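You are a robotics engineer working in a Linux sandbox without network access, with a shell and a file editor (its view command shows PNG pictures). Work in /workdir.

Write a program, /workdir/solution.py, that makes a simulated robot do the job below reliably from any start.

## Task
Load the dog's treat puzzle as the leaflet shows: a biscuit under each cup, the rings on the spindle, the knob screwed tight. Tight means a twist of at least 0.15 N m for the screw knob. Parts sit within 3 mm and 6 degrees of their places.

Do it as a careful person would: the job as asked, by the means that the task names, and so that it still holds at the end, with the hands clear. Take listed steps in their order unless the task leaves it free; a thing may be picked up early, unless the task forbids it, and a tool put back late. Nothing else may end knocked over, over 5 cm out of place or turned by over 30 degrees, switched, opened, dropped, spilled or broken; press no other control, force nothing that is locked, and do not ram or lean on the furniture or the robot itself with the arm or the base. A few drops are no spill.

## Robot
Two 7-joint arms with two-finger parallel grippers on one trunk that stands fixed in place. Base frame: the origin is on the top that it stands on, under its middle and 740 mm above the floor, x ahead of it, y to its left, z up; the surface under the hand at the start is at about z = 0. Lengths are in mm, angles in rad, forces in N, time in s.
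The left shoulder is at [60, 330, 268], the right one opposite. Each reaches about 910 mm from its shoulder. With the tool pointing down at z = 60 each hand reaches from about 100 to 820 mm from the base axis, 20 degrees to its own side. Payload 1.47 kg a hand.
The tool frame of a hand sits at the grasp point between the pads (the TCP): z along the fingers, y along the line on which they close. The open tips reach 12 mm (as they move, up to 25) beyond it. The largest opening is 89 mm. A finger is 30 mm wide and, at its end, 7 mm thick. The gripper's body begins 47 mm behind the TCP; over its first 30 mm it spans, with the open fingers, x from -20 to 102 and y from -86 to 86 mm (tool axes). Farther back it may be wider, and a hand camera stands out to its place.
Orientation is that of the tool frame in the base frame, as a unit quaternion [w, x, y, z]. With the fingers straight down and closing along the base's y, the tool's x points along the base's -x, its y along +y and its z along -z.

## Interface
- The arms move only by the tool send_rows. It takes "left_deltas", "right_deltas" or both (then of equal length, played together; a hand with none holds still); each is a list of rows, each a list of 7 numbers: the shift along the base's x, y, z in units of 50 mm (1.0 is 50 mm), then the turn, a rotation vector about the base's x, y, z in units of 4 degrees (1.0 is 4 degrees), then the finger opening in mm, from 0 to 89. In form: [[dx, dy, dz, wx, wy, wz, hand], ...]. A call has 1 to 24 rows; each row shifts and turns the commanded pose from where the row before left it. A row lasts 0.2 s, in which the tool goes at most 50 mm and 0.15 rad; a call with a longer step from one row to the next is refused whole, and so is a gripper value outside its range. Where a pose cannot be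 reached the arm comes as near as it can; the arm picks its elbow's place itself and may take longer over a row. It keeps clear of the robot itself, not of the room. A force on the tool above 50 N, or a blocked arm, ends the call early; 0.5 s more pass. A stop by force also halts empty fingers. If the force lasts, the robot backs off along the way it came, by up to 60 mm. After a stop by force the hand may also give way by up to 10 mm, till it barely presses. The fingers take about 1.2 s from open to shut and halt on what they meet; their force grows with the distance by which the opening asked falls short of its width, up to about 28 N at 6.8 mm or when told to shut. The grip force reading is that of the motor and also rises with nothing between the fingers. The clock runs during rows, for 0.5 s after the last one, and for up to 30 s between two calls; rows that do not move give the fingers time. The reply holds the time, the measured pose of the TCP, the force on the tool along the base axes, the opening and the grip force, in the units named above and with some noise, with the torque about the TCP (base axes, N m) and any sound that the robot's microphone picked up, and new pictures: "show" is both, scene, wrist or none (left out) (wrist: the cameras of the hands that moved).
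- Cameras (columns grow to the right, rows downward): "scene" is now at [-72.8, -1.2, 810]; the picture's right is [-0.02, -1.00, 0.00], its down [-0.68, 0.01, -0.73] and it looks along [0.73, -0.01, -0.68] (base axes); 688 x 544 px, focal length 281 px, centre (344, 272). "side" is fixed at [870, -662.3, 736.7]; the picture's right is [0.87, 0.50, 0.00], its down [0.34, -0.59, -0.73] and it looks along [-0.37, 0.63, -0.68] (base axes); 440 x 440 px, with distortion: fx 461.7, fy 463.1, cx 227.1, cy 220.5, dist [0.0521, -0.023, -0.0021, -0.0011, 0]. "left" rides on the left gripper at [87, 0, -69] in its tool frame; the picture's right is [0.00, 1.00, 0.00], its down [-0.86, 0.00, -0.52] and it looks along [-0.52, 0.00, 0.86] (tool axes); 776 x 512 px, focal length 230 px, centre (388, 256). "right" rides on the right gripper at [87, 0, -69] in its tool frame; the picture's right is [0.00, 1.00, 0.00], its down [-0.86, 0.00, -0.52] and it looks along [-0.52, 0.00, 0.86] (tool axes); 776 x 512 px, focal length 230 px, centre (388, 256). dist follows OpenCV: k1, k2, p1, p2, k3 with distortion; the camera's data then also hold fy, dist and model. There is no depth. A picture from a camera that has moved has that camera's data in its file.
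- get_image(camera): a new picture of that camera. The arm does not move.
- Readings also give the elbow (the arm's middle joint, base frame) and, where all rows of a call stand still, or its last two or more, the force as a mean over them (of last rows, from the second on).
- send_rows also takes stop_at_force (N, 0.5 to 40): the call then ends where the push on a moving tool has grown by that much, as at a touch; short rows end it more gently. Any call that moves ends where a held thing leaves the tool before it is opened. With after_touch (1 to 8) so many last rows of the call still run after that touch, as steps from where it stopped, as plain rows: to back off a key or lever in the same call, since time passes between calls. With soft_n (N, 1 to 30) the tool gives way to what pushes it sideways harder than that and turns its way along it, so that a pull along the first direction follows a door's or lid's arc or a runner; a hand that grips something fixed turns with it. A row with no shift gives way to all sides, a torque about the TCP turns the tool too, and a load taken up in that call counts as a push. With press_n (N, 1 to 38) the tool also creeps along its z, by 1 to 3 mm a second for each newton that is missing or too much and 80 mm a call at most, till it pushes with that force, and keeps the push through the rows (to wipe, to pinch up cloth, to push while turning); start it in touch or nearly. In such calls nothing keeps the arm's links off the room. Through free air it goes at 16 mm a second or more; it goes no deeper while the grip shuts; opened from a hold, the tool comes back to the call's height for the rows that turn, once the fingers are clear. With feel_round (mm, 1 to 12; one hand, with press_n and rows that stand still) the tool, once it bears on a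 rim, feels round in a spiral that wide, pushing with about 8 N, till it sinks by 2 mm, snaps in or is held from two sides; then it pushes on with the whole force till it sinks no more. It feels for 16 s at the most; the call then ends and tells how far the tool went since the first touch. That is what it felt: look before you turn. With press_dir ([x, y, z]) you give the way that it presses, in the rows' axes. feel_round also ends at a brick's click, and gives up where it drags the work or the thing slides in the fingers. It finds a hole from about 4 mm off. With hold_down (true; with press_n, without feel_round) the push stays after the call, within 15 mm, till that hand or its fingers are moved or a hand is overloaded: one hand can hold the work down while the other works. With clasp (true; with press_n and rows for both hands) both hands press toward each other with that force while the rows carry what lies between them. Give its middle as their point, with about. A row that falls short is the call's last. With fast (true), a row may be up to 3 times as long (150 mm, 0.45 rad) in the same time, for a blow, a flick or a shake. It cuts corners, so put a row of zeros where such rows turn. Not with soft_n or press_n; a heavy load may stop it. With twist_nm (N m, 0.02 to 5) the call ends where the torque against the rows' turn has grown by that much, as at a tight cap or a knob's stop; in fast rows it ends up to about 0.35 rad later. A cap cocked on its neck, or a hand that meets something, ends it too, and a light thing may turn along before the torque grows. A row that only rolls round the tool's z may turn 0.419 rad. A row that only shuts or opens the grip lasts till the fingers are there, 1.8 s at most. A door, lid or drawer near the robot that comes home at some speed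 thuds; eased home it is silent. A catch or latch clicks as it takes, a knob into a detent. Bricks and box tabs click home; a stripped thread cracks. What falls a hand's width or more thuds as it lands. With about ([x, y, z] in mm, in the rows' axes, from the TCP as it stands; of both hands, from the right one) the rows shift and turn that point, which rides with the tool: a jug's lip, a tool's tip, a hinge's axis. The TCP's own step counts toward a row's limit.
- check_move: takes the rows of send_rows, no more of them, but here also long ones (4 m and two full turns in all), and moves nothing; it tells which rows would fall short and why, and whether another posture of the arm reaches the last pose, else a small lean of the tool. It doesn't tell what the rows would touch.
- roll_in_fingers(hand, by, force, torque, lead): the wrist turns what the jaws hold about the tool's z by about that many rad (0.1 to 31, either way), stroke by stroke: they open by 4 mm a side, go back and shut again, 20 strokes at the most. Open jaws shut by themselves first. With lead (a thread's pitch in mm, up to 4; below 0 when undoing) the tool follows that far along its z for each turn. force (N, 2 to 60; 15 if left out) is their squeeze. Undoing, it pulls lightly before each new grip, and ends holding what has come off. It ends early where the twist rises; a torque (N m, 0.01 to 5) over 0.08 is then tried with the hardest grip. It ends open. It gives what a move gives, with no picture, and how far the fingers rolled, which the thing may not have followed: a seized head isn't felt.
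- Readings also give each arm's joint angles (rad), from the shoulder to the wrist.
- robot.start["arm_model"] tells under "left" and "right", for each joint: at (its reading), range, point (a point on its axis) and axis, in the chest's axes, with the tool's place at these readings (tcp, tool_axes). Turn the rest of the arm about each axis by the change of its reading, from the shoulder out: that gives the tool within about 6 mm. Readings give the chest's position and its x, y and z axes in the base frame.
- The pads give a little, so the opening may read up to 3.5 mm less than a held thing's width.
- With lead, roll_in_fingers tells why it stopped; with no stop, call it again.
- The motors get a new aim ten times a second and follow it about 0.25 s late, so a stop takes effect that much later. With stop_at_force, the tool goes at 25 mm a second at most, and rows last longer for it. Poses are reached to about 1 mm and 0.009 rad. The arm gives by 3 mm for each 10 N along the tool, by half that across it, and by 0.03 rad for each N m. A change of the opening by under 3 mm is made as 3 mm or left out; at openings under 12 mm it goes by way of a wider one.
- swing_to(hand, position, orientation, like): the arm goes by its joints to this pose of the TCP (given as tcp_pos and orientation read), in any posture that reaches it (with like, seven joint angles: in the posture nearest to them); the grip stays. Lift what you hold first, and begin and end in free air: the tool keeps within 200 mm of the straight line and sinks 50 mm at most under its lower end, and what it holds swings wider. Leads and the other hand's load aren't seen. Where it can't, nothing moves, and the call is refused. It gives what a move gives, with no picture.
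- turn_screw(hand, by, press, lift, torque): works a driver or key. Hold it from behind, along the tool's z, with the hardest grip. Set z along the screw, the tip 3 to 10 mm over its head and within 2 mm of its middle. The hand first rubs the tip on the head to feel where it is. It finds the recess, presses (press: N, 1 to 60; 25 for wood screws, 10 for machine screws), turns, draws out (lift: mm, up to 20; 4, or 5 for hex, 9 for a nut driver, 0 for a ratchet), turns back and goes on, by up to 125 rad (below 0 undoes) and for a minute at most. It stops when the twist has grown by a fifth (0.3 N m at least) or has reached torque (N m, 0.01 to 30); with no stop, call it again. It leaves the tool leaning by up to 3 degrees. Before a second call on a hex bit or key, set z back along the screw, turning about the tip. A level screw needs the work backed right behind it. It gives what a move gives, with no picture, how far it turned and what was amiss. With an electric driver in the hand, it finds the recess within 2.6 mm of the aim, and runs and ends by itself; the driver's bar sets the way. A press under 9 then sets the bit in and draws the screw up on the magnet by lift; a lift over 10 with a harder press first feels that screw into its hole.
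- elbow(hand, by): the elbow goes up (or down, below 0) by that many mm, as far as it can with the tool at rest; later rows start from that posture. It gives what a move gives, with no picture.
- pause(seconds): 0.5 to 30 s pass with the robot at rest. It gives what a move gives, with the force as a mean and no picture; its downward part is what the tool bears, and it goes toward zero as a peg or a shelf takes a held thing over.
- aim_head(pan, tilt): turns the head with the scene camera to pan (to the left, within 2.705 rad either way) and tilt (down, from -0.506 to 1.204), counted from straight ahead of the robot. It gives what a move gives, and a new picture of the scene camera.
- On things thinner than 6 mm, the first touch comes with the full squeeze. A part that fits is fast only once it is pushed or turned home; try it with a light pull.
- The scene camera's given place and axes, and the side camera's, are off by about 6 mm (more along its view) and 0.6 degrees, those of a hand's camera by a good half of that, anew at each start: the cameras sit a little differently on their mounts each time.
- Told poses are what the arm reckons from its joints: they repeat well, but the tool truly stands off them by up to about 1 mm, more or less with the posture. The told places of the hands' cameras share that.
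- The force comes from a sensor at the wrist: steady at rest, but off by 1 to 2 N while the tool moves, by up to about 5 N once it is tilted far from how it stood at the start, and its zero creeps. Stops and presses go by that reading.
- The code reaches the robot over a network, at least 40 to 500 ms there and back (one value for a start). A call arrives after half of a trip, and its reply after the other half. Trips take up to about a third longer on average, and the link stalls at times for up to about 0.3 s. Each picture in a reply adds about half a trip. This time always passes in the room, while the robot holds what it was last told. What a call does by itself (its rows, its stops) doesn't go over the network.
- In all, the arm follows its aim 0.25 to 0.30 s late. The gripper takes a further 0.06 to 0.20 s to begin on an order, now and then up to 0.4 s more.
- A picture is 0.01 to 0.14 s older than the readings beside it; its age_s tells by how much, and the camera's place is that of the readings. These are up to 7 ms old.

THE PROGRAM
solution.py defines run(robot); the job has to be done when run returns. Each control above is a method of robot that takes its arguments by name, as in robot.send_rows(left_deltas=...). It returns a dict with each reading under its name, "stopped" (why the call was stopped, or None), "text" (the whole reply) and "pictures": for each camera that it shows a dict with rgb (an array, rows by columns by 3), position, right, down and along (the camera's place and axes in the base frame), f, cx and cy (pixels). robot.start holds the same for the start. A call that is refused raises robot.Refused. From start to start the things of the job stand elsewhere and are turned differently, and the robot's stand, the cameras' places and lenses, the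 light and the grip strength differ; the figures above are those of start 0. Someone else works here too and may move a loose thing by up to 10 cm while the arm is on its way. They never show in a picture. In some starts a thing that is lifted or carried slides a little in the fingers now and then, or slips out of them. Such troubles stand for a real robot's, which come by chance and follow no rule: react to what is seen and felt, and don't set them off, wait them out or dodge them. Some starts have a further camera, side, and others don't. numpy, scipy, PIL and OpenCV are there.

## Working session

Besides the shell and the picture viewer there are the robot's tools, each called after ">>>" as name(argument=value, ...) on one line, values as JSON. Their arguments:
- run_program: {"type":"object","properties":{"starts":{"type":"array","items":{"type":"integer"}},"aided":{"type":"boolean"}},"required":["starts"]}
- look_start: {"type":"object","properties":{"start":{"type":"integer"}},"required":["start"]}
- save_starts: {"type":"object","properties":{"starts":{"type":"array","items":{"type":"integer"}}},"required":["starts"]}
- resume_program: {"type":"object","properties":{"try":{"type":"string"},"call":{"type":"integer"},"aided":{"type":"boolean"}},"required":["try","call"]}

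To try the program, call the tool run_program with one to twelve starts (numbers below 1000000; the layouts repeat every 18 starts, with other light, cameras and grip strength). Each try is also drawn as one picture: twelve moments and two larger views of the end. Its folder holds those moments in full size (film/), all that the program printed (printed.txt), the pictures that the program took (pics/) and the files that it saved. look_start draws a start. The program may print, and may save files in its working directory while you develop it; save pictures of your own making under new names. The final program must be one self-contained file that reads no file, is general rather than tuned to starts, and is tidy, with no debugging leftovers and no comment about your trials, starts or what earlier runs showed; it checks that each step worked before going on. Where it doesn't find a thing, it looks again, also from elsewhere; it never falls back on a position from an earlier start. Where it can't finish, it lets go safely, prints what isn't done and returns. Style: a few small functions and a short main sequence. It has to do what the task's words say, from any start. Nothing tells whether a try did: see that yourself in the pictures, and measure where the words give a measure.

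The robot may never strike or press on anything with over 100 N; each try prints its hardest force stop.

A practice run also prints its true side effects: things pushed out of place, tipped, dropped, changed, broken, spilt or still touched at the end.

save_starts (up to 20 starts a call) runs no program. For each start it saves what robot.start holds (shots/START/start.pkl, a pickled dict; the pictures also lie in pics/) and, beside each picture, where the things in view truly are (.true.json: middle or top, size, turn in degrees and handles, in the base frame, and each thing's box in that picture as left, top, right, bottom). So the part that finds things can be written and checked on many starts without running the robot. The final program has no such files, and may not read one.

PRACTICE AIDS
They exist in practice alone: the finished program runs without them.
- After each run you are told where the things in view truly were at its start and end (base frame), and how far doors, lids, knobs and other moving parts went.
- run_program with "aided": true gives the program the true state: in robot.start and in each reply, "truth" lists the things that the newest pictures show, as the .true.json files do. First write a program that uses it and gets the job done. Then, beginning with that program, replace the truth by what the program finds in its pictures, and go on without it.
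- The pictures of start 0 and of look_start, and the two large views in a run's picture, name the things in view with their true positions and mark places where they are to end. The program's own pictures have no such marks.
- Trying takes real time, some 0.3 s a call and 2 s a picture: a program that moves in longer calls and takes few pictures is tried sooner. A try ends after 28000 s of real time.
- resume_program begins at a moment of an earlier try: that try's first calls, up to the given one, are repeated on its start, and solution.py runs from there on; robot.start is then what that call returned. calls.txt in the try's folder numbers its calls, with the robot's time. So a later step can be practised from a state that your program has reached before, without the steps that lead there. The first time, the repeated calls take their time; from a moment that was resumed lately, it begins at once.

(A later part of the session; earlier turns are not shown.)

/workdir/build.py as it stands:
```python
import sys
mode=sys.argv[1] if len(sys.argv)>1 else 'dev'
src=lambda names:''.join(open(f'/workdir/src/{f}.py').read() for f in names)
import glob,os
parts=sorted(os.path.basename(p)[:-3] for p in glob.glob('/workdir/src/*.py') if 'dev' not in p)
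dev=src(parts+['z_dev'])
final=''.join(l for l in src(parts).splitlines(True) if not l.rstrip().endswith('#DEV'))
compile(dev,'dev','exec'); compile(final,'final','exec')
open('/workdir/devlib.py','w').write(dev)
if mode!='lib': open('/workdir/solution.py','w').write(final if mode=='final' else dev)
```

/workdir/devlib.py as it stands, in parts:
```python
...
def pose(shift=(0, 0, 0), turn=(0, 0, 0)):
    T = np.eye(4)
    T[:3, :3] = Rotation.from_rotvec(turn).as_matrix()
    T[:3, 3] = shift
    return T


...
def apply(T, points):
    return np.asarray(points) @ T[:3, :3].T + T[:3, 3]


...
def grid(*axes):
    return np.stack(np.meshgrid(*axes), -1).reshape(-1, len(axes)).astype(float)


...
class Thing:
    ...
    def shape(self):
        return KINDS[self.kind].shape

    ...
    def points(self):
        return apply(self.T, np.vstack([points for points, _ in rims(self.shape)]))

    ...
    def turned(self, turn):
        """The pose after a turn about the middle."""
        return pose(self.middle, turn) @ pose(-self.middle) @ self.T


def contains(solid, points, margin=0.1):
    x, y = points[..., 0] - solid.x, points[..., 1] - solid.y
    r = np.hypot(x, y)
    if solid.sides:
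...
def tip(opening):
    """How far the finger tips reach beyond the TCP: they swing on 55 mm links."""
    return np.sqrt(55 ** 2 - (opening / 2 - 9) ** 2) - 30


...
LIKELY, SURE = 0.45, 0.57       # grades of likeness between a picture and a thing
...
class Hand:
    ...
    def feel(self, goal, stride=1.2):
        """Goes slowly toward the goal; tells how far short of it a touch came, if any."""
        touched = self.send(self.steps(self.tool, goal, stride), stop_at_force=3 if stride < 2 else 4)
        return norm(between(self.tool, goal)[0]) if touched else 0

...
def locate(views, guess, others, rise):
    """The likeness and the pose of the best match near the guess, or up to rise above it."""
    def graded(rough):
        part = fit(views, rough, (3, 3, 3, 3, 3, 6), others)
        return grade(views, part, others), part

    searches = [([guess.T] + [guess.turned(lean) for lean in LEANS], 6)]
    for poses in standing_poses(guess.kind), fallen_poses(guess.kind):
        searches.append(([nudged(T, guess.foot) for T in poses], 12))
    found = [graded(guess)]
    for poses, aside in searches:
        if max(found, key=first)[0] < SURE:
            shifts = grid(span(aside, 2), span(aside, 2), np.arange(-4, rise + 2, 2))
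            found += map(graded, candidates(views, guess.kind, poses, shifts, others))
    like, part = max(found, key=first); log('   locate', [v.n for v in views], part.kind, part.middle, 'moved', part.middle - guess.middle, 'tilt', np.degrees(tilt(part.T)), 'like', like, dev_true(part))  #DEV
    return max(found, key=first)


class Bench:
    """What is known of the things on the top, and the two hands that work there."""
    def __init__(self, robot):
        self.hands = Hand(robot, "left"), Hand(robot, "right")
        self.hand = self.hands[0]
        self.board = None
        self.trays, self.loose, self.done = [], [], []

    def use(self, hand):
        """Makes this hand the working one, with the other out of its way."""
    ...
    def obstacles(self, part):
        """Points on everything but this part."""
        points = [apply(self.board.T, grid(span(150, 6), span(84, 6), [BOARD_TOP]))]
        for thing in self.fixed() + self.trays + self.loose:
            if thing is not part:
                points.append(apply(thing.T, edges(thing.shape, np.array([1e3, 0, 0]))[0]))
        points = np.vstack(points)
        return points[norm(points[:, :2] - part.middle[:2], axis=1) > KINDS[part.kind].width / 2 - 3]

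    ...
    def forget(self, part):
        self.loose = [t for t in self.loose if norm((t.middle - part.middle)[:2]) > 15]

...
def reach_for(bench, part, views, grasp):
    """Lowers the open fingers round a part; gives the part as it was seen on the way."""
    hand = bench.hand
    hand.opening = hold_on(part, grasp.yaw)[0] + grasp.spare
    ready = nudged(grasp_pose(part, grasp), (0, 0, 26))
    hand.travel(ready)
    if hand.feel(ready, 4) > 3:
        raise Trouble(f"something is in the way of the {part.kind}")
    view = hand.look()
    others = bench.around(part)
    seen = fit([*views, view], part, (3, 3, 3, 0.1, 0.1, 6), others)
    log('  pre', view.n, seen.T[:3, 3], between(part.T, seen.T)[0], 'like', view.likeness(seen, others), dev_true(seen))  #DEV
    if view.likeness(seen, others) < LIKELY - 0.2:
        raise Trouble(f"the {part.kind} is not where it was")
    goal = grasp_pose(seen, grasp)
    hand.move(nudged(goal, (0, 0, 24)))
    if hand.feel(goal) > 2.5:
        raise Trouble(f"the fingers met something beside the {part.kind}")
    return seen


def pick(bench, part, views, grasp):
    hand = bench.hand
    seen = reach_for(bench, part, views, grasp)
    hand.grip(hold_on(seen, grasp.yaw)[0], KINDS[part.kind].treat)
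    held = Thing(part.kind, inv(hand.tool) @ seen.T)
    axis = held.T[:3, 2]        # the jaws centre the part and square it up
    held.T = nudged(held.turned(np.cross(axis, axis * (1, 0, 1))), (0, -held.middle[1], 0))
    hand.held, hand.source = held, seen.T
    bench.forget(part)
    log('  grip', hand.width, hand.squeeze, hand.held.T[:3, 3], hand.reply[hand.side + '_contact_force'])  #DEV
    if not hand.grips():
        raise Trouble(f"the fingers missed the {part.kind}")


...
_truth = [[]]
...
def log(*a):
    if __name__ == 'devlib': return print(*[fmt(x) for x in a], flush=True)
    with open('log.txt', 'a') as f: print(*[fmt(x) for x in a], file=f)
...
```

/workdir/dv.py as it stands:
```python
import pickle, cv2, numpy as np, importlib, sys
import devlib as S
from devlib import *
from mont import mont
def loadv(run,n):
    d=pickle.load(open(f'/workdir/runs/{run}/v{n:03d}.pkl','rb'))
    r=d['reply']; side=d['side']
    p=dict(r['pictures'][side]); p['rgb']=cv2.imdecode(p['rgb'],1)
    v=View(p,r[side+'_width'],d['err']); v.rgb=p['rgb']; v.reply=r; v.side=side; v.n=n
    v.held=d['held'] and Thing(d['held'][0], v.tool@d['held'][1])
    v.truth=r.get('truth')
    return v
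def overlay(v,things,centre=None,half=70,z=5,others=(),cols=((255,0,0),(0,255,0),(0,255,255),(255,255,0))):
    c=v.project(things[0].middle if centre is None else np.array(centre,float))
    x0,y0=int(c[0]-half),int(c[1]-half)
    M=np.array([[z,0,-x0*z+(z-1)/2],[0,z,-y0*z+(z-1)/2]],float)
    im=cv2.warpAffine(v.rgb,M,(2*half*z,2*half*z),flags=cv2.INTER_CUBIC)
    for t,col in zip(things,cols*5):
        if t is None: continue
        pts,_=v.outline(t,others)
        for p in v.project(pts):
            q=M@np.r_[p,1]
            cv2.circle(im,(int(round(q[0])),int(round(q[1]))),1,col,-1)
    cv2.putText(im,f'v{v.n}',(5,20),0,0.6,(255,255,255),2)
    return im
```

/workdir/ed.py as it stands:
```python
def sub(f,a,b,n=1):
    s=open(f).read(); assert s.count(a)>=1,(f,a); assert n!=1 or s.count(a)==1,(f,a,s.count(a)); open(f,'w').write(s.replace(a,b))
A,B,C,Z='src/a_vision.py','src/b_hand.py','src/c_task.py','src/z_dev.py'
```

```bash
cd /workdir; cat > brief.sh <<'E'
#!/bin/bash
grep "STEP\|TROUBLE\|DONE\|FAILED\|plan\|spot\|unwind" runs/$1/log.txt | sed 's/TROUBLE the/!/; s/\.00//g; s/ end *$//' | cut -c1-100 | awk '/STEP/{printf "\n%s %s #%s |", $2,$3,$7; next}{ $1=$1; printf " %s;", $0}' | cut -c1-200
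E
chmod +x brief.sh; ./brief.sh 022_start7; echo; ./brief.sh 022_start14
```

```text
marrow biscuit #0 | plan 0.11 right [175 0] (0 14 0) gap 17.46; ! marrow biscuit has slipped out [486.04 -111.68 78.92];
marrow biscuit #1 | plan 0.22 right [200 0] (0 14 0) gap 12.68; DONE marrow biscuit;
marrow biscuit #0 | plan 0.31 right [180 0] (0 14 0) gap 11.21; DONE marrow biscuit;
marrow biscuit #0 | plan 0.07 right [175 0] (0 14 0) gap 26.30; ! marrow biscuit has slipped out [444.54 -119.98 79.52];
marrow biscuit #1 | plan 0.33 right [245 0] (0 14 0) gap 16.06; DONE marrow biscuit;
marrow biscuit #0 | plan 0.07 right [175 0] (0 14 0) gap 25.86; DONE marrow biscuit;
red cup #0 | plan 0.12 left [145 0] (0 14 0) gap 16.64; ! red cup has slipped out [468.69 -5.38 113.08];
red cup #1 | plan 6.36 left [119.53 -18] (-5 7 0) gap 8.30 end 48; spot 10.33 [440 420.23 28.67] 90;
red cup #2 | plan 0.07 left [195 0] (0 14 0) gap 48.49; DONE red cup;
yellow cup #0 | plan 0.94 left [170 10] (0 14 0) gap 19.17; ! yellow cup has slipped out [629.69 -39.98 112.78];
yellow cup #1 | plan 7.88 right [282.80 42] (10 14 0) gap 10.17 end -24; ! yellow cup is not where it was [617.31 24.89 57.34];
yellow cup #2 | plan 7.54 left [103.31 -12] (-5 14 0) gap 4.43 end 48; spot 11.45 [530 181.48 33.44] 90;
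yellow cup #3 | plan 0.92 left [160 10] (5 14 0) gap 26.89; DONE yellow cup;
green cup #0 | plan 0.11 left [165 0] (0 14 0) gap 17.86; DONE green cup;
blue cup #0 | plan 1.91 left [185 20] (5 14 0) gap 27.25; ! blue cup has slipped out [631.69 -157.28 143.18];
blue cup #1 | plan 10.50 right [-108.35 -12] (-15 7 3) gap 3.53 end 48; spot 13.49 [430.52 -245.33 21.06] -115;
blue cup #2 | plan 0.07 right [195 0] (0 14 0) gap 35.83; DONE blue cup;
ring biscuit #0 | plan 0.09 right [175 0] (0 14 0) gap 18.40; ! ring biscuit has slipped out [549.04 -171.98 132.92];
ring biscuit #1 | plan 0.98 right [110 0] (-5 14 0) gap 12.57; DONE ring biscuit;
chew ring #0 | plan 0.63 left [135 0] (-5 14 0) gap 10.27; ! chew ring has slipped out [544.29 -93.38 131.08];
chew ring #1 | plan 0.21 right [240 0] (0 14 0) gap 15.64; DONE chew ring;
ring biscuit #0 | plan 0.07 right [170 0] (0 14 0) gap 30.38; ! ring biscuit has slipped out [549.14 -248.98 132.72];
ring biscuit #1 | plan 0.87 right [135 0] (5 14 0) gap 9.39; DONE ring biscuit;
chew ring #0 | plan 0.10 left [175 0] (0 14 0) gap 18.40; ! chew ring has slipped out [547.59 -97.28 131.58];
chew ring #1 | plan 0.15 right [235 0] (0 14 0) gap 17.43; DONE chew ring;
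screw knob #0 | plan 0.08 left [180 0] (0 14 0) gap 19.57; ! screw knob has slipped out [574.79 157.72 134.08];
screw knob #1 | plan 24.64 left [158.58 48] (10 14 0) gap 24.66 end -24; ! fingers met something beside the screw knob [575.79 235.72 29.58];
screw knob #2 | plan 24.58 left [153.84 48] (10 14 0) gap 22.26 end -24; ! fingers met something beside the screw knob [576.19 237.92 29.58];
screw knob #3 | plan 24.63 left [167.59 48] (10 14 0) gap 28.48 end -24; ! fingers met something beside the screw knob [575.09 235.22 29.48];
screw knob #4 | plan 24.61 left [164.67 48] (10 14 0) gap 26.64 end -24; ! screw knob is not where it was [575.46 235.54 53.74];
screw knob #5 | plan 24.64 left [165.97 48] (10 14 0) gap 27.27 end -24; ! fingers met something beside the screw knob [575.09 235.32 29.48];
screw knob #6 | plan 24.63 left [156.82 48] (10 14 0) gap 23.48 end -24; ! fingers met something beside the screw knob [575.69 236.62 29.98];
screw knob #7 | plan 24.60 left [161.80 48] (10 14 0) gap 25.83 end -24; ! fingers met something beside the screw knob [575.09 235.82 29.68]; FAILED the screw knob could not be put in its place;


marrow biscuit #0 | plan 0.25 right [145 0] (0 14 0) gap 15.23; ! marrow biscuit has slipped out [501.14 -180.65 81.28];
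marrow biscuit #1 | plan 23.44 right [-60.25 0] (10 14 3) gap 3.16 end 0; spot 13.63 [440 -230.43 28.48] -90;
marrow biscuit #2 | plan 5.18 right [-178.49 -18] (-5 14 0) gap 16.96 end 48; spot 13.93 [440 -242.01 22.68] -90;
marrow biscuit #3 | plan 0.07 right [195 0] (0 14 0) gap 32.75; DONE marrow biscuit;
marrow biscuit #0 | plan 0.23 right [145 0] (0 14 0) gap 14.97; DONE marrow biscuit;
marrow biscuit #0 | plan 0.21 right [150 0] (0 14 0) gap 13.91; ! marrow biscuit has slipped out [501.04 -253.55 79.88];
marrow biscuit #1 | plan 0.09 right [185 0] (0 14 0) gap 19.07; DONE marrow biscuit;
marrow biscuit #0 | plan 0.17 right [150 0] (0 14 0) gap 14.77; DONE marrow biscuit;
red cup #0 | plan 0.14 left [135 0] (0 14 0) gap 17.24; ! red cup is not where it was [498.61 125.34 83.89];
red cup #1 | plan 0.35 left [115 0] (0 14 0) gap 13.61; ! red cup has slipped out [459.13 -41.99 125.11];
red cup #2 | plan 14.43 left [119.54 -24] (-10 14 0) gap 14.52 end 48; spot 10.03 [440 439.20 27.37] 90;
red cup #3 | plan 6.63 left [97.33 48] (10 14 0) gap 32.27 end -24; spot 8.86 [598.57 427.81 33.90] 140; unwind [2.36 0.34 -2.65 2.33 0.18 1.11 -0.73] [431.23 420.01 230.01];
red cup #4 | plan 23.09 left [-177.03 -24] (-10 14 0) gap 27.48 end 48; spot 10.03 [440 443.12 26.91] 90;
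red cup #5 | plan 15.07 left [87.76 -6] (0 14 0) gap 18.99 end 48; spot 10.03 [440 436.76 32.76] 90;
red cup #6 | plan 3.54 left [92.19 42] (10 14 0) gap 29.32 end -22.91; spot 8.86 [612.34 428.84 27.39] 140; unwind [2.21 0.37 -2.51 2.33 0.24 1.13 -0.79] [430.53 420.21 229.91];
red cup #7 | plan 23.13 left [-172.94 -24] (-10 14 0) gap 38.35 end 48; spot 10.03 [440 441.52 27.38] 90; FAILED the red cup could not be put in its place;
yellow cup #0 | plan 1.43 right [235 10] (0 14 0) gap 20.74; ! yellow cup has slipped out [609.74 -19.65 113.28];
yellow cup #1 | plan 6.17 left [102.06 -12] (0 14 0) gap 7.71 end 48; spot 16.26 [515 177.72 36.52] 90;
yellow cup #2 | plan 1.43 right [220 10] (0 14 0) gap 28.92; DONE yellow cup;
green cup #0 | plan 0.13 left [170 0] (0 14 0) gap 16.20; DONE green cup;
blue cup #0 | plan 1.91 left [185 20] (5 14 0) gap 27.91; ! blue cup has slipped out [556.23 94.61 141.71];
blue cup #1 | plan 1.45 right [240 10] (0 14 0) gap 24.72; DONE blue cup;
ring biscuit #0 | plan 0.11 right [170 0] (0 14 0) gap 16.41; ! ring biscuit has slipped out [545.84 -104.95 130.88];
ring biscuit #1 | plan 0.85 left [90 0] (0 14 0) gap 13.94; DONE ring biscuit;
chew ring #0 | plan 0.64 left [135 0] (-5 14 0) gap 10.15; ! chew ring has slipped out [558.23 34.81 131.51];
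chew ring #1 | plan 1.34 left [120 0] (-10 14 0) gap 9.31; DONE chew ring;
ring biscuit #0 | plan 0.09 right [175 0] (0 14 0) gap 20.44; ! ring biscuit has slipped out [543.64 -103.55 130.58];
ring biscuit #1 | plan 0.78 right [115 0] (0 14 0) gap 14.76; DONE ring biscuit;
chew ring #0 | plan 0.12 left [175 0] (0 14 0) gap 16.26; ! chew ring has slipped out [549.13 -68.39 132.41];
chew ring #1 | plan 0.21 right [250 0] (0 14 0) gap 17.39; DONE chew ring;
screw knob #0 | plan 0.08 left [180 0] (0 14 0) gap 20.33; ! screw knob has slipped out [545.13 -105.09 133.51];
screw knob #1 | plan 33.82 right [141.29 48] (15 14 6) gap 1.91 end -24; ! screw knob is not where it was [557.07 -27.36 76.22];
screw knob #2 | plan 33.31 right [158.64 48] (15 14 3) gap 0.66 end -24; spot 19.23 [500 -339.39 36.13] -90;
screw knob #3 | plan 25.67 right [137.48 -24] (-5 14 0) gap 4.64 end 48; spot 19.53 [530 -361.48 32.49] -90;
screw knob #4 | plan 14.45 right [-74.58 -24] (-10 14 0) gap 14.76 end 48; spot 19.53 [530 -363.10 27.44] -90;
screw knob #5 | plan 0.07 right [175 0] (0 14 0) gap 30.46; DONE screw knob;
```

```bash
cd /workdir; grep -n "TRUTH screw\|locate.*knob\|pre \|stop" runs/022_start7/log.txt | tail -32 | head -14 | cut -c1-170; echo; sed -n '347,430p' runs/022_start1/log.txt | grep "STEP\|locate.*red cup.*like 0.[4-9]\|plan\|pre\|grip\|spot\|stop" | cut -c1-170
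```

```text
544:   TRUTH screw knob (587.00 232.00 18.00) 88.00 0
546:   locate (v267 v268) screw knob [546.49 -96.77 96.71] moved [-0.58 0.08 -0.69] tilt 0.79 like 0.00 TRUE [40.51 328.77 -78.71] tilt 0
547:   locate (v267 v268 v269 v270) screw knob [547.18 -96.78 97.76] moved [0.11 0.07 0.36] tilt 0.71 like 0.00 TRUE [39.82 328.78 -79.76] tilt 0
549:   locate (v271 v272) screw knob [586.08 232.72 8.40] moved [0.01 -0.31 -0.42] tilt 176.53 like 0.78 TRUE [0.92 -0.72 9.60] tilt 0
552:  pre v273 [586.59 232.49 21.40] [-0.32 -0.05 -0.98] like 0.43 TRUE [1.24 -0.68 10.57] tilt 0
553:   stop stopped in row 20 (left hand): the force on the tool changed by as much as was asked; the  [575.09 235.22 29.48] (0.20 0.10 -0.20)
559:   TRUTH screw knob (587.00 232.00 18.00) 88.00 0
561:   locate (v274 v275) screw knob [546.52 -96.77 96.33] moved [-0.47 0.18 -1.08] tilt 0.73 like 0.00 TRUE [40.48 328.77 -78.33] tilt 0
562:   locate (v274 v275 v276 v277) screw knob [547.06 -97.27 98.70] moved [0.07 -0.33 1.29] tilt 1.05 like 0.00 TRUE [39.94 329.27 -80.70] tilt 0
564:   locate (v278 v279) screw knob [586.14 232.60 8.72] moved [0.06 -0.12 0.31] tilt 176.38 like 0.76 TRUE [0.86 -0.60 9.28] tilt 0
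567:  pre v280 [586.83 232.36 22.22] [-0.16 -0.00 -0.46] like 0.25 TRUE [1.02 -0.60 9.75] tilt 0
573:   TRUTH screw knob (587.00 232.00 18.00) 88.00 0
575:   locate (v281 v282) screw knob [547.00 -96.85 97.59] moved [-0.14 0.13 0.23] tilt 0.47 like 0.00 TRUE [40.00 328.85 -79.59] tilt 0
576:   locate (v281 v282 v283 v284) screw knob [547.58 -97.00 98.51] moved [0.45 -0.03 1.15] tilt 1.88 like 0.00 TRUE [39.42 329.00 -80.51] tilt 0

STEP red cup (-98 42 20.60) 1 t 831.30 j1 (0.89 -0.10)
   locate (v167 v168) red cup [520.56 29.08 39.66] moved [0.29 -0.50 -0.53] tilt 115.86 like 0.72 TRUE [-1.56 -2.08 0.34] tilt 117
  plan 14.44 left [-155.30 -24.00] (-10.00 14.00 0.00) gap 14.10 end 48.00
  pre v169 [500.67 20.03 49.35] [-0.26 -0.02 -0.78] like 0.64 TRUE [-1.37 -1.88 1.12] tilt 117
  grip 38.70 21.10 [-8.13 -0.00 13.06] (0.00 0.00 1.10)
  spot 1.61 [605.00 455.95 28.26] 90.00
   stop stopped in row 4 (left hand): the force on the tool changed by as much as was asked; the c [606.41 455.16 48.11] (-0.80 -1.50 1.40)
STEP red cup (-98 42 20.60) 2 t 907.50 j1 (0.99 -0.10)
   locate (v179 v180) red cup [613.56 343.03 19.24] moved [0.93 -0.63 0.79] tilt 116.95 like 0.71 TRUE [-1.56 -2.03 -0.24] tilt 117
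  plan 17.82 left [91.59 48.00] (10.00 14.00 0.00) gap 5.68 end -24.00
  pre v181 [614.09 321.66 29.91] [-0.06 0.02 -0.21] like 0.52 TRUE [-1.27 -2.04 -0.03] tilt 117
  grip 38.70 23.80 [11.13 -0.00 21.21] (-0.30 -0.10 0.80)
  spot 11.57 [455.00 164.60 41.60] 90.00
   stop stopped in row 12 (left hand): the force on the tool changed by as much as was asked; the  [455.61 164.56 40.31] (0.20 -0.50 0.40)
STEP red cup (-98 42 20.60) 3 t 982.10 j1 (0.33 -0.10)
   locate (v186 v187) red cup [462.02 193.01 33.14] moved [6.45 13.10 5.14] tilt 29.96 like 0.44 TRUE [-5.02 6.99 -9.14] tilt 109
   locate (v186 v187 v188 v189) red cup [462.81 191.77 35.59] moved [7.25 11.87 7.59] tilt 28.87 like 0.40 TRUE [-5.81 8.23 -11.59] tilt 109
   locate (v191 v192) red cup [458.19 201.37 23.56] moved [-7.82 13.35 -4.47] tilt 108.14 like 0.70 TRUE [-1.19 -1.37 0.44] tilt 109
  plan 14.83 right [-88.16 -6.00] (-5.00 14.00 0.00) gap 12.69 end 48.00
  pre v193 [459.08 178.51 31.24] [0.15 -0.06 0.22] like 0.65 TRUE [-1.24 -1.31 0.21] tilt 109
  grip 38.70 22.60 [-9.70 0.00 6.96] (0.10 0.30 -0.20)
  spot 16.03 [590.00 -138.12 27.58] -90.00
   stop stopped in row 12 (right hand): the force on the tool changed by as much as was asked; the [590.02 -137.73 28.75] (1.50 1.20 -0.40)
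STEP red cup (-98 42 20.60) 4 t 1068.30 j1 (-0.20 0.55)
   locate (v198 v199) red cup [587.85 -123.08 19.15] moved [-2.24 -3.47 -4.85] tilt 91.21 like 0.60 TRUE [-0.85 18.08 0.85] tilt 90
  plan 6.74 right [268.63 48.00] (10.00 14.00 0.00) gap 18.07 end -24.00
  pre v200 [588.25 -99.07 19.77] [-0.17 0.02 0.12] like 0.72 TRUE [-1.12 18.06 0.73] tilt 90
  grip 38.70 23.70 [8.89 -0.00 28.12] (1.40 1.40 -0.10)
  spot 17.08 [500.00 -333.81 39.67] -90.00
   stop stopped in row 3 (right hand): the force on the tool changed by as much as was asked; the  [499.52 -333.03 54.45] (0.00 0.30 -0.10)
STEP red cup (-98 42 20.60) 5 t 1122.20 j1 (-0.20 0.35)
   locate (v205 v206) red cup [502.01 -358.29 26.83] moved [2.47 -14.09 -1.17] tilt 113.38 like 0.50 TRUE [-4.01 -3.71 -3.83] tilt 117
   locate (v210 v211) red cup [499.13 -360.95 22.92] moved [1.03 0.04 1.21] tilt 116.42 like 0.69 TRUE [-1.13 -1.05 0.08] tilt 117
  plan 14.82 right [-88.45 -24.00] (-10.00 14.00 0.00) gap 9.69 end 48.00
  pre v212 [500.03 -382.39 33.82] [0.32 0.05 0.22] like 0.58 TRUE [-1.30 -1.09 -0.14] tilt 117
  grip 38.40 21.50 [-7.91 0.00 12.10] (-0.20 0.40 0.60)
  spot 16.03 [605.00 -140.50 27.56] -90.00
   stop stopped in row 11 (right hand): the force on the tool changed by as much as was asked; the [604.62 -140.23 28.95] (1.30 0.90 -0.60)
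STEP red cup (-98 42 20.60) 6 t 1197.40 j1 (-0.20 0.58)
   locate (v217 v218) red cup [604.39 -122.39 18.84] moved [-0.17 -2.65 -5.16] tilt 91.68 like 0.62 TRUE [-0.39 18.39 1.16] tilt 90
  plan 6.79 right [268.20 48.00] (10.00 14.00 0.00) gap 21.40 end -24.00
```

```bash
cd /workdir; python3 - <<'E'
from ed import *
sub(A,'''        return pose(self.middle, turn) @ pose(-self.middle) @ self.T
''','''        return pose(self.middle, turn) @ pose(-self.middle) @ self.T

    def flipped(self):
        """The thing end for end, with its body where it was."""
        return Thing(self.kind, self.T @ pose((0, 0, self.shape[0].z1), (0, pi, 0)))
''')
sub(C,'''    like, part = max(found, key=first); log(''','''    likeness, part = max(found, key=first)
    if likeness < SURE or part.lies:
        found.append(graded(part.flipped()))
    like, part = max(found, key=lambda match: match[0] + 0.04 * match[1].T[2, 2]); log(''')
sub(C,'''    return max(found, key=first)


class Bench''','''    return max(found, key=lambda match: match[0] + 0.04 * match[1].T[2, 2])


class Bench''')
sub(C,'''        self.trays, self.loose, self.done = [], [], []
''','''        self.trays, self.loose, self.done = [], [], []
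        self.bumps = []         # points where the fingers met something unseen
''')
sub(C,'''        points = np.vstack(points)
        return points[norm''','''        points = np.vstack(points + self.bumps)
        return points[norm''')
sub(C,'''    if hand.feel(goal) > 2.5:
        raise''','''    if hand.feel(goal) > 2.5:
        aside = hand.opening / 2 + 3
        bench.bumps.append(apply(hand.tool, grid((-10, 0, 10), (-aside, aside), [tip(hand.opening)])))
        raise''')
sub(C,'''    bench.forget(part)
    log('  grip\'''','''    bench.forget(part)
    bench.bumps.clear()
    log('  grip\'''')
E
python3 build.py lib; cat > t5.py <<'E'
from dv import *
far=[Thing('board',pose((2000,0,0)))]
for run,vs,kind,p in [('022_start7',(271,272),'screw knob',(586,232.7,4)),('020_start9',(179,180),'screw knob',(492,104,0)),('022_start1',(198,199),'red cup',(590,-119.6,0)),('022_start1',(217,218),'red cup',(604.5,-119.7,0)),('022_start1',(179,180),'red cup',(613,343,0))]:
    views=[loadv(run,k) for k in vs]; S._truth[0]=views[0].truth
    g=Thing(kind,pose(p))
    if run=='022_start7': g=g.flipped()
    locate(views,g,far,10)
E
python3 t5.py
```

```text
   locate (271 272) screw knob [586.31 232.57 17.99] moved [0.31 -0.13 10.79] tilt 0.52 like 0.71 TRUE [0.69 -0.57 0.01] tilt 0
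   locate (179 180) screw knob [494.01 102.46 13.94] moved [2.01 -1.54 -0.06] tilt 179.50 like 0.80 TRUE [-0.01 0.54 0.06] tilt 180
   locate (198 199) red cup [587.85 -103.44 19.19] moved [-2.15 16.16 -4.81] tilt 89.31 like 0.65 TRUE [-0.85 -1.56 0.81] tilt 90
   locate (217 218) red cup [605.01 -102.43 19.42] moved [0.51 17.27 -4.58] tilt 88.36 like 0.65 TRUE [-1.01 -1.57 0.58] tilt 90
   locate (179 180) red cup [613.57 343.02 19.19] moved [0.57 0.02 -4.81] tilt 116.97 like 0.70 TRUE [-1.57 -2.02 -0.19] tilt 117
```

```bash
cd /workdir; python3 build.py; cp solution.py sol_023.py
```

```text
(no output)
```

>>> run_program(starts=[12,19,21,27,31,33], aided=true)

```text
start 12: the program ran to its end; ended at 1111 s after 457 calls; force stops 0; side effects: none; picture: runs/023_start12/film.png
truly, at the start (base frame, mm): puzzle board middle [543.0, -84.0, 46.0], turned 21.0 degrees; marrow biscuit middle [593.0, -481.0, 14.0], turned 79.0 degrees; red puzzle cup middle [511.0, 125.0, 28.0], turned 91.0 degrees; marrow biscuit middle [603.0, -432.0, 14.0], turned 79.0 degrees; yellow puzzle cup middle [510.0, 190.0, 28.0], turned 111.0 degrees; marrow biscuit middle [612.0, -383.0, 14.0], turned 79.0 degrees; green puzzle cup middle [510.0, 255.0, 28.0], turned 76.0 degrees; marrow biscuit middle [622.0, -334.0, 14.0], turned 79.0 degrees; blue puzzle cup middle [507.0, 319.0, 28.0], turned 116.0 degrees; ring biscuit middle [529.0, -433.0, 10.0], turned 79.0 degrees; chew ring middle [587.0, 136.0, 10.0], turned 91.0 degrees; ring biscuit middle [544.0, -355.0, 10.0], turned 79.0 degrees; chew ring middle [586.0, 218.0, 10.0], turned 91.0 degrees; screw knob middle [585.0, 304.0, 18.0], turned 91.0 degrees; leaflet middle [253.0, -143.0, 133.0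], turned 91.0 degrees; parts tray middle [550.0, 223.0, 7.0], turned 91.0 degrees
truly, at the end (base frame, mm): puzzle board middle [542.0, -84.0, 46.0], turned 21.0 degrees; marrow biscuit middle [466.0, -158.0, 31.0], turned 115.0 degrees; red puzzle cup middle [435.0, -79.0, 45.0], turned 86.0 degrees; marrow biscuit middle [619.0, -11.0, 31.0], turned 115.0 degrees; yellow puzzle cup middle [619.0, -10.0, 45.0], turned 111.0 degrees; marrow biscuit middle [648.0, -89.0, 31.0], turned 114.0 degrees; green puzzle cup middle [465.0, -157.0, 45.0], turned 21.0 degrees; marrow biscuit middle [435.0, -81.0, 31.0], turned 69.0 degrees; blue puzzle cup middle [646.0, -89.0, 45.0], turned 93.0 degrees; ring biscuit middle [540.0, -83.0, 57.0], turned 115.0 degrees; chew ring middle [541.0, -84.0, 45.0], turned 103.0 degrees; ring biscuit middle [541.0, -84.0, 33.0], turned 120.0 degrees; chew ring middle [541.0, -84.0, 69.0], turned 60.0 degrees; screw knob middle [542.0, -84.0, 89.0], turned 15.0 degrees; treat tray middle [568.0, -400.0, 7.0], turned 79.0 degrees; parts tray middle [550.0, 223.0, 7.0], turned 91.0 degrees
truly, parts that move: iron heat dial turns from 0 (shut) to 270 (open) degrees: 0 at the start, 0 to 0 on the way, 0 at the end
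Trying again, as the blue cup is not where it was.
The puzzle is loaded and its knob is tight.

start 19: the program ran to its end; ended at 964 s after 438 calls; force stops 0; side effects: none; picture: runs/023_start19/film.png
truly, at the start (base frame, mm): puzzle board middle [483.0, -11.0, 46.0], turned -165.0 degrees; marrow biscuit middle [487.0, -419.0, 14.0], turned 75.0 degrees; red puzzle cup middle [450.0, 174.0, 28.0], turned 90.0 degrees; marrow biscuit middle [500.0, -371.0, 14.0], turned 75.0 degrees; yellow puzzle cup middle [450.0, 239.0, 28.0], turned 110.0 degrees; marrow biscuit middle [513.0, -322.0, 14.0], turned 75.0 degrees; green puzzle cup middle [450.0, 304.0, 28.0], turned 75.0 degrees; marrow biscuit middle [526.0, -274.0, 14.0], turned 75.0 degrees; blue puzzle cup middle [448.0, 368.0, 28.0], turned 115.0 degrees; ring biscuit middle [427.0, -366.0, 10.0], turned 75.0 degrees; chew ring middle [530.0, 168.0, 10.0], turned 163.0 degrees; ring biscuit middle [448.0, -289.0, 10.0], turned 75.0 degrees; chew ring middle [526.0, 266.0, 10.0], turned 90.0 degrees; screw knob middle [526.0, 352.0, 18.0], turned 90.0 degrees; treat tray middle [468.0, -336.0, 7.0], turned 75.0 degrees; leaflet middle [189.0, -7.0, 133.0], turned 86.0 degrees
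truly, at the end (base frame, mm): puzzle board middle [483.0, -11.0, 46.0], turned -165.0 degrees; marrow biscuit middle [567.0, 55.0, 31.0], turned 120.0 degrees; red puzzle cup middle [589.0, -26.0, 45.0], turned 90.0 degrees; marrow biscuit middle [399.0, -76.0, 31.0], turned 75.0 degrees; yellow puzzle cup middle [399.0, -77.0, 45.0], turned 105.0 degrees; marrow biscuit middle [376.0, 5.0, 31.0], turned 119.0 degrees; green puzzle cup middle [566.0, 54.0, 45.0], turned 75.0 degrees; marrow biscuit middle [588.0, -26.0, 31.0], turned 75.0 degrees; blue puzzle cup middle [375.0, 6.0, 45.0], turned 51.0 degrees; ring biscuit middle [482.0, -11.0, 57.0], turned 22.0 degrees; chew ring middle [483.0, -11.0, 45.0], turned 85.0 degrees; ring biscuit middle [482.0, -9.0, 33.0], turned 13.0 degrees; chew ring middle [482.0, -11.0, 69.0], turned -6.0 degrees; screw knob middle [483.0, -11.0, 89.0], turned 39.0 degrees; treat tray middle [468.0, -336.0, 7.0], turned 75.0 degrees; parts tray middle [490.0, 272.0, 7.0], turned 90.0 degrees
The puzzle is loaded and its knob is tight.

start 21: the program ran to its end; ended at 2708 s after 1151 calls; force stops 0; side effects: puzzle knob on the floor; picture: runs/023_start21/film.png
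truly, at the start (base frame, mm): puzzle board middle [480.0, -24.0, 46.0], turned -160.0 degrees; marrow biscuit middle [472.0, -426.0, 14.0], turned 74.0 degrees; red puzzle cup middle [432.0, 157.0, 28.0], turned -169.0 degrees; marrow biscuit middle [486.0, -378.0, 14.0], turned 74.0 degrees; yellow puzzle cup middle [437.0, 241.0, 28.0], turned 106.0 degrees; marrow biscuit middle [501.0, -330.0, 14.0], turned 74.0 degrees; green puzzle cup middle [442.0, 306.0, 28.0], turned 71.0 degrees; marrow biscuit middle [515.0, -282.0, 14.0], turned 74.0 degrees; blue puzzle cup middle [444.0, 370.0, 28.0], turned 111.0 degrees; ring biscuit middle [413.0, -372.0, 10.0], turned 74.0 degrees; chew ring middle [519.0, 160.0, 10.0], turned 131.0 degrees; ring biscuit middle [436.0, -295.0, 10.0], turned 74.0 degrees; chew ring middle [515.0, 263.0, 10.0], turned 86.0 degrees; screw knob middle [521.0, 349.0, 18.0], turned 86.0 degrees; leaflet middle [192.0, -65.0, 133.0], turned 91.0 degrees; parts tray middle [479.0, 271.0, 7.0], turned 86.0 degrees
truly, at the end (base frame, mm): puzzle board middle [455.0, 6.0, 46.0], turned -165.0 degrees; marrow biscuit middle [350.0, 20.0, 31.0], turned 134.0 degrees; red puzzle cup middle [560.0, -9.0, 45.0], turned -177.0 degrees; marrow biscuit middle [540.0, 72.0, 31.0], turned 74.0 degrees; yellow puzzle cup middle [371.0, -60.0, 45.0], turned 16.0 degrees; marrow biscuit middle [373.0, -61.0, 31.0], turned 73.0 degrees; green puzzle cup middle [539.0, 72.0, 45.0], turned 15.0 degrees; marrow biscuit middle [562.0, -8.0, 31.0], turned 56.0 degrees; blue puzzle cup middle [348.0, 22.0, 45.0], turned 52.0 degrees; ring biscuit middle [456.0, 6.0, 57.0], turned 72.0 degrees; chew ring middle [455.0, 6.0, 45.0], turned 36.0 degrees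; ring biscuit middle [456.0, 6.0, 33.0], turned 35.0 degrees; chew ring middle [455.0, 7.0, 69.0], turned -161.0 degrees; screw knob middle [1889.0, -2178.0, -722.0], turned 103.0 degrees; treat tray middle [455.0, -343.0, 7.0], turned 74.0 degrees; parts tray middle [479.0, 271.0, 7.0], turned 86.0 degrees
Trying again, as the green cup does not go in.
Trying again, as the chew ring does not go in.
Trying again, as the chew ring does not go in.
Trying again, as the left arm fell short.
Trying again, as the left arm fell short.
Trying again, as the screw knob does not go in.
Trying again, as the screw knob does not go in.
Trying again, as the screw knob does not go in.
Trying again, as the screw knob does not go in.
Trying again, as no screw knob is to be seen.
Trying again, as no screw knob is to be seen.
Trying again, as no screw knob is to be seen.
Stopped, as the screw knob could not be put in its place. Not done: screw knob, the knob checked tight.

start 27: the program ran to its end; ended at 961 s after 408 calls; force stops 0; side effects: none; picture: runs/023_start27/film.png
truly, at the start (base frame, mm): puzzle board middle [473.0, -93.0, 46.0], turned 171.0 degrees; marrow biscuit middle [532.0, -428.0, 14.0], turned 93.0 degrees; red puzzle cup middle [426.0, 89.0, 24.0], turned 172.0 degrees; marrow biscuit middle [529.0, -378.0, 14.0], turned 93.0 degrees; yellow puzzle cup middle [467.0, 241.0, 28.0], turned 114.0 degrees; marrow biscuit middle [526.0, -329.0, 14.0], turned 93.0 degrees; green puzzle cup middle [462.0, 306.0, 28.0], turned 79.0 degrees; marrow biscuit middle [523.0, -279.0, 14.0], turned 93.0 degrees; blue puzzle cup middle [455.0, 369.0, 28.0], turned 119.0 degrees; ring biscuit middle [458.0, -398.0, 10.0], turned 93.0 degrees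; chew ring middle [456.0, 163.0, 10.0], turned 8.0 degrees; ring biscuit middle [453.0, -318.0, 10.0], turned 93.0 degrees; chew ring middle [541.0, 273.0, 10.0], turned 94.0 degrees; screw knob middle [535.0, 359.0, 18.0], turned 94.0 degrees; leaflet middle [197.0, -62.0, 133.0], turned 89.0 degrees; treat tray middle [487.0, -356.0, 7.0], turned 93.0 degrees
truly, at the end (base frame, mm): puzzle board middle [472.0, -93.0, 46.0], turned 171.0 degrees; marrow biscuit middle [382.0, -36.0, 31.0], turned 133.0 degrees; red puzzle cup middle [562.0, -151.0, 45.0], turned 148.0 degrees; marrow biscuit middle [577.0, -66.0, 31.0], turned 159.0 degrees; yellow puzzle cup middle [369.0, -120.0, 45.0], turned 82.0 degrees; marrow biscuit middle [369.0, -119.0, 31.0], turned 129.0 degrees; green puzzle cup middle [576.0, -67.0, 45.0], turned 51.0 degrees; marrow biscuit middle [563.0, -149.0, 31.0], turned 54.0 degrees; blue puzzle cup middle [379.0, -36.0, 45.0], turned 99.0 degrees; ring biscuit middle [474.0, -93.0, 33.0], turned 130.0 degrees; chew ring middle [473.0, -94.0, 45.0], turned -92.0 degrees; ring biscuit middle [473.0, -93.0, 57.0], turned 114.0 degrees; chew ring middle [473.0, -93.0, 69.0], turned 57.0 degrees; screw knob middle [472.0, -93.0, 89.0], turned 34.0 degrees; treat tray middle [487.0, -356.0, 7.0], turned 93.0 degrees; parts tray middle [504.0, 277.0, 7.0], turned 94.0 degrees
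The puzzle is loaded and its knob is tight.

start 31: the program ran to its end; ended at 37 s after 12 calls; force stops 0; side effects: none; picture: runs/023_start31/film.png
truly, at the start (base frame, mm): puzzle board middle [457.0, -99.0, 46.0], turned -1.0 degrees; marrow biscuit middle [558.0, -411.0, 14.0], turned 87.0 degrees; red puzzle cup middle [567.0, 86.0, 24.0], turned -37.0 degrees; marrow biscuit middle [560.0, -361.0, 14.0], turned 87.0 degrees; yellow puzzle cup middle [450.0, 239.0, 28.0], turned 110.0 degrees; marrow biscuit middle [562.0, -311.0, 14.0], turned 87.0 degrees; green puzzle cup middle [450.0, 304.0, 28.0], turned 75.0 degrees; marrow biscuit middle [564.0, -261.0, 14.0], turned 87.0 degrees; blue puzzle cup middle [448.0, 368.0, 28.0], turned 115.0 degrees; ring biscuit middle [487.0, -373.0, 10.0], turned 87.0 degrees; chew ring middle [526.0, 184.0, 10.0], turned 90.0 degrees; ring biscuit middle [491.0, -293.0, 10.0], turned 87.0 degrees; chew ring middle [526.0, 266.0, 10.0], turned 90.0 degrees; screw knob middle [526.0, 352.0, 18.0], turned 90.0 degrees; treat tray middle [521.0, -334.0, 7.0], turned 87.0 degrees; parts tray middle [490.0, 272.0, 7.0], turned 90.0 degrees
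truly, at the end (base frame, mm): puzzle board middle [510.0, -108.0, 46.0], turned 2.0 degrees; marrow biscuit middle [558.0, -411.0, 14.0], turned 87.0 degrees; red puzzle cup middle [567.0, 86.0, 24.0], turned -37.0 degrees; marrow biscuit middle [560.0, -361.0, 14.0], turned 87.0 degrees; yellow puzzle cup middle [450.0, 239.0, 28.0], turned 110.0 degrees; marrow biscuit middle [562.0, -311.0, 14.0], turned 87.0 degrees; green puzzle cup middle [450.0, 304.0, 28.0], turned 75.0 degrees; marrow biscuit middle [564.0, -261.0, 14.0], turned 87.0 degrees; blue puzzle cup middle [448.0, 368.0, 28.0], turned 115.0 degrees; ring biscuit middle [487.0, -373.0, 10.0], turned 87.0 degrees; chew ring middle [526.0, 184.0, 10.0], turned 90.0 degrees; ring biscuit middle [491.0, -293.0, 10.0], turned 87.0 degrees; chew ring middle [526.0, 266.0, 10.0], turned 90.0 degrees; screw knob middle [526.0, 352.0, 18.0], turned 90.0 degrees; treat tray middle [521.0, -334.0, 7.0], turned 87.0 degrees; parts tray middle [490.0, 272.0, 7.0], turned 90.0 degrees
Stopped, as the views of the puzzle board disagree. Not done: marrow biscuit, marrow biscuit, marrow biscuit, marrow biscuit, red cup, yellow cup, green cup, blue cup, ring biscuit, chew ring, ring biscuit, chew ring, screw knob, the knob checked tight.

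start 33: the program ran to its end; ended at 990 s after 413 calls; force stops 0; side effects: none; picture: runs/023_start33/film.png
truly, at the start (base frame, mm): puzzle board middle [525.0, -42.0, 46.0], turned 83.0 degrees; marrow biscuit middle [579.0, -419.0, 14.0], turned 107.0 degrees; red puzzle cup middle [494.0, 175.0, 28.0], turned 90.0 degrees; marrow biscuit middle [564.0, -371.0, 14.0], turned 107.0 degrees; yellow puzzle cup middle [493.0, 240.0, 28.0], turned 110.0 degrees; marrow biscuit middle [550.0, -323.0, 14.0], turned 107.0 degrees; green puzzle cup middle [493.0, 305.0, 28.0], turned 75.0 degrees; marrow biscuit middle [536.0, -275.0, 14.0], turned 107.0 degrees; blue puzzle cup middle [491.0, 369.0, 28.0], turned 115.0 degrees; ring biscuit middle [500.0, -406.0, 10.0], turned 107.0 degrees; chew ring middle [570.0, 185.0, 10.0], turned 90.0 degrees; ring biscuit middle [477.0, -329.0, 10.0], turned 107.0 degrees; chew ring middle [569.0, 267.0, 10.0], turned 90.0 degrees; screw knob middle [569.0, 353.0, 18.0], turned 90.0 degrees; leaflet middle [244.0, -128.0, 133.0], turned 93.0 degrees; treat tray middle [519.0, -358.0, 7.0], turned 107.0 degrees
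truly, at the end (base frame, mm): puzzle board middle [524.0, -42.0, 46.0], turned 83.0 degrees; marrow biscuit middle [577.0, 51.0, 31.0], turned 130.0 degrees; red puzzle cup middle [471.0, -135.0, 45.0], turned 84.0 degrees; marrow biscuit middle [555.0, -145.0, 31.0], turned 159.0 degrees; yellow puzzle cup middle [494.0, 60.0, 45.0], turned 83.0 degrees; marrow biscuit middle [494.0, 60.0, 31.0], turned -170.0 degrees; green puzzle cup middle [554.0, -145.0, 45.0], turned 24.0 degrees; marrow biscuit middle [471.0, -135.0, 31.0], turned 159.0 degrees; blue puzzle cup middle [574.0, 50.0, 45.0], turned 83.0 degrees; ring biscuit middle [525.0, -44.0, 57.0], turned 144.0 degrees; chew ring middle [524.0, -42.0, 45.0], turned 85.0 degrees; ring biscuit middle [524.0, -41.0, 33.0], turned 132.0 degrees; chew ring middle [524.0, -43.0, 69.0], turned 53.0 degrees; screw knob middle [524.0, -42.0, 89.0], turned 40.0 degrees; treat tray middle [519.0, -358.0, 7.0], turned 107.0 degrees; parts tray middle [533.0, 273.0, 7.0], turned 90.0 degrees
truly, parts that move: iron heat dial turns from 0 (shut) to 270 (open) degrees: 0 at the start, 0 to 0 on the way, 0 at the end
The puzzle is loaded and its knob is tight.
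```

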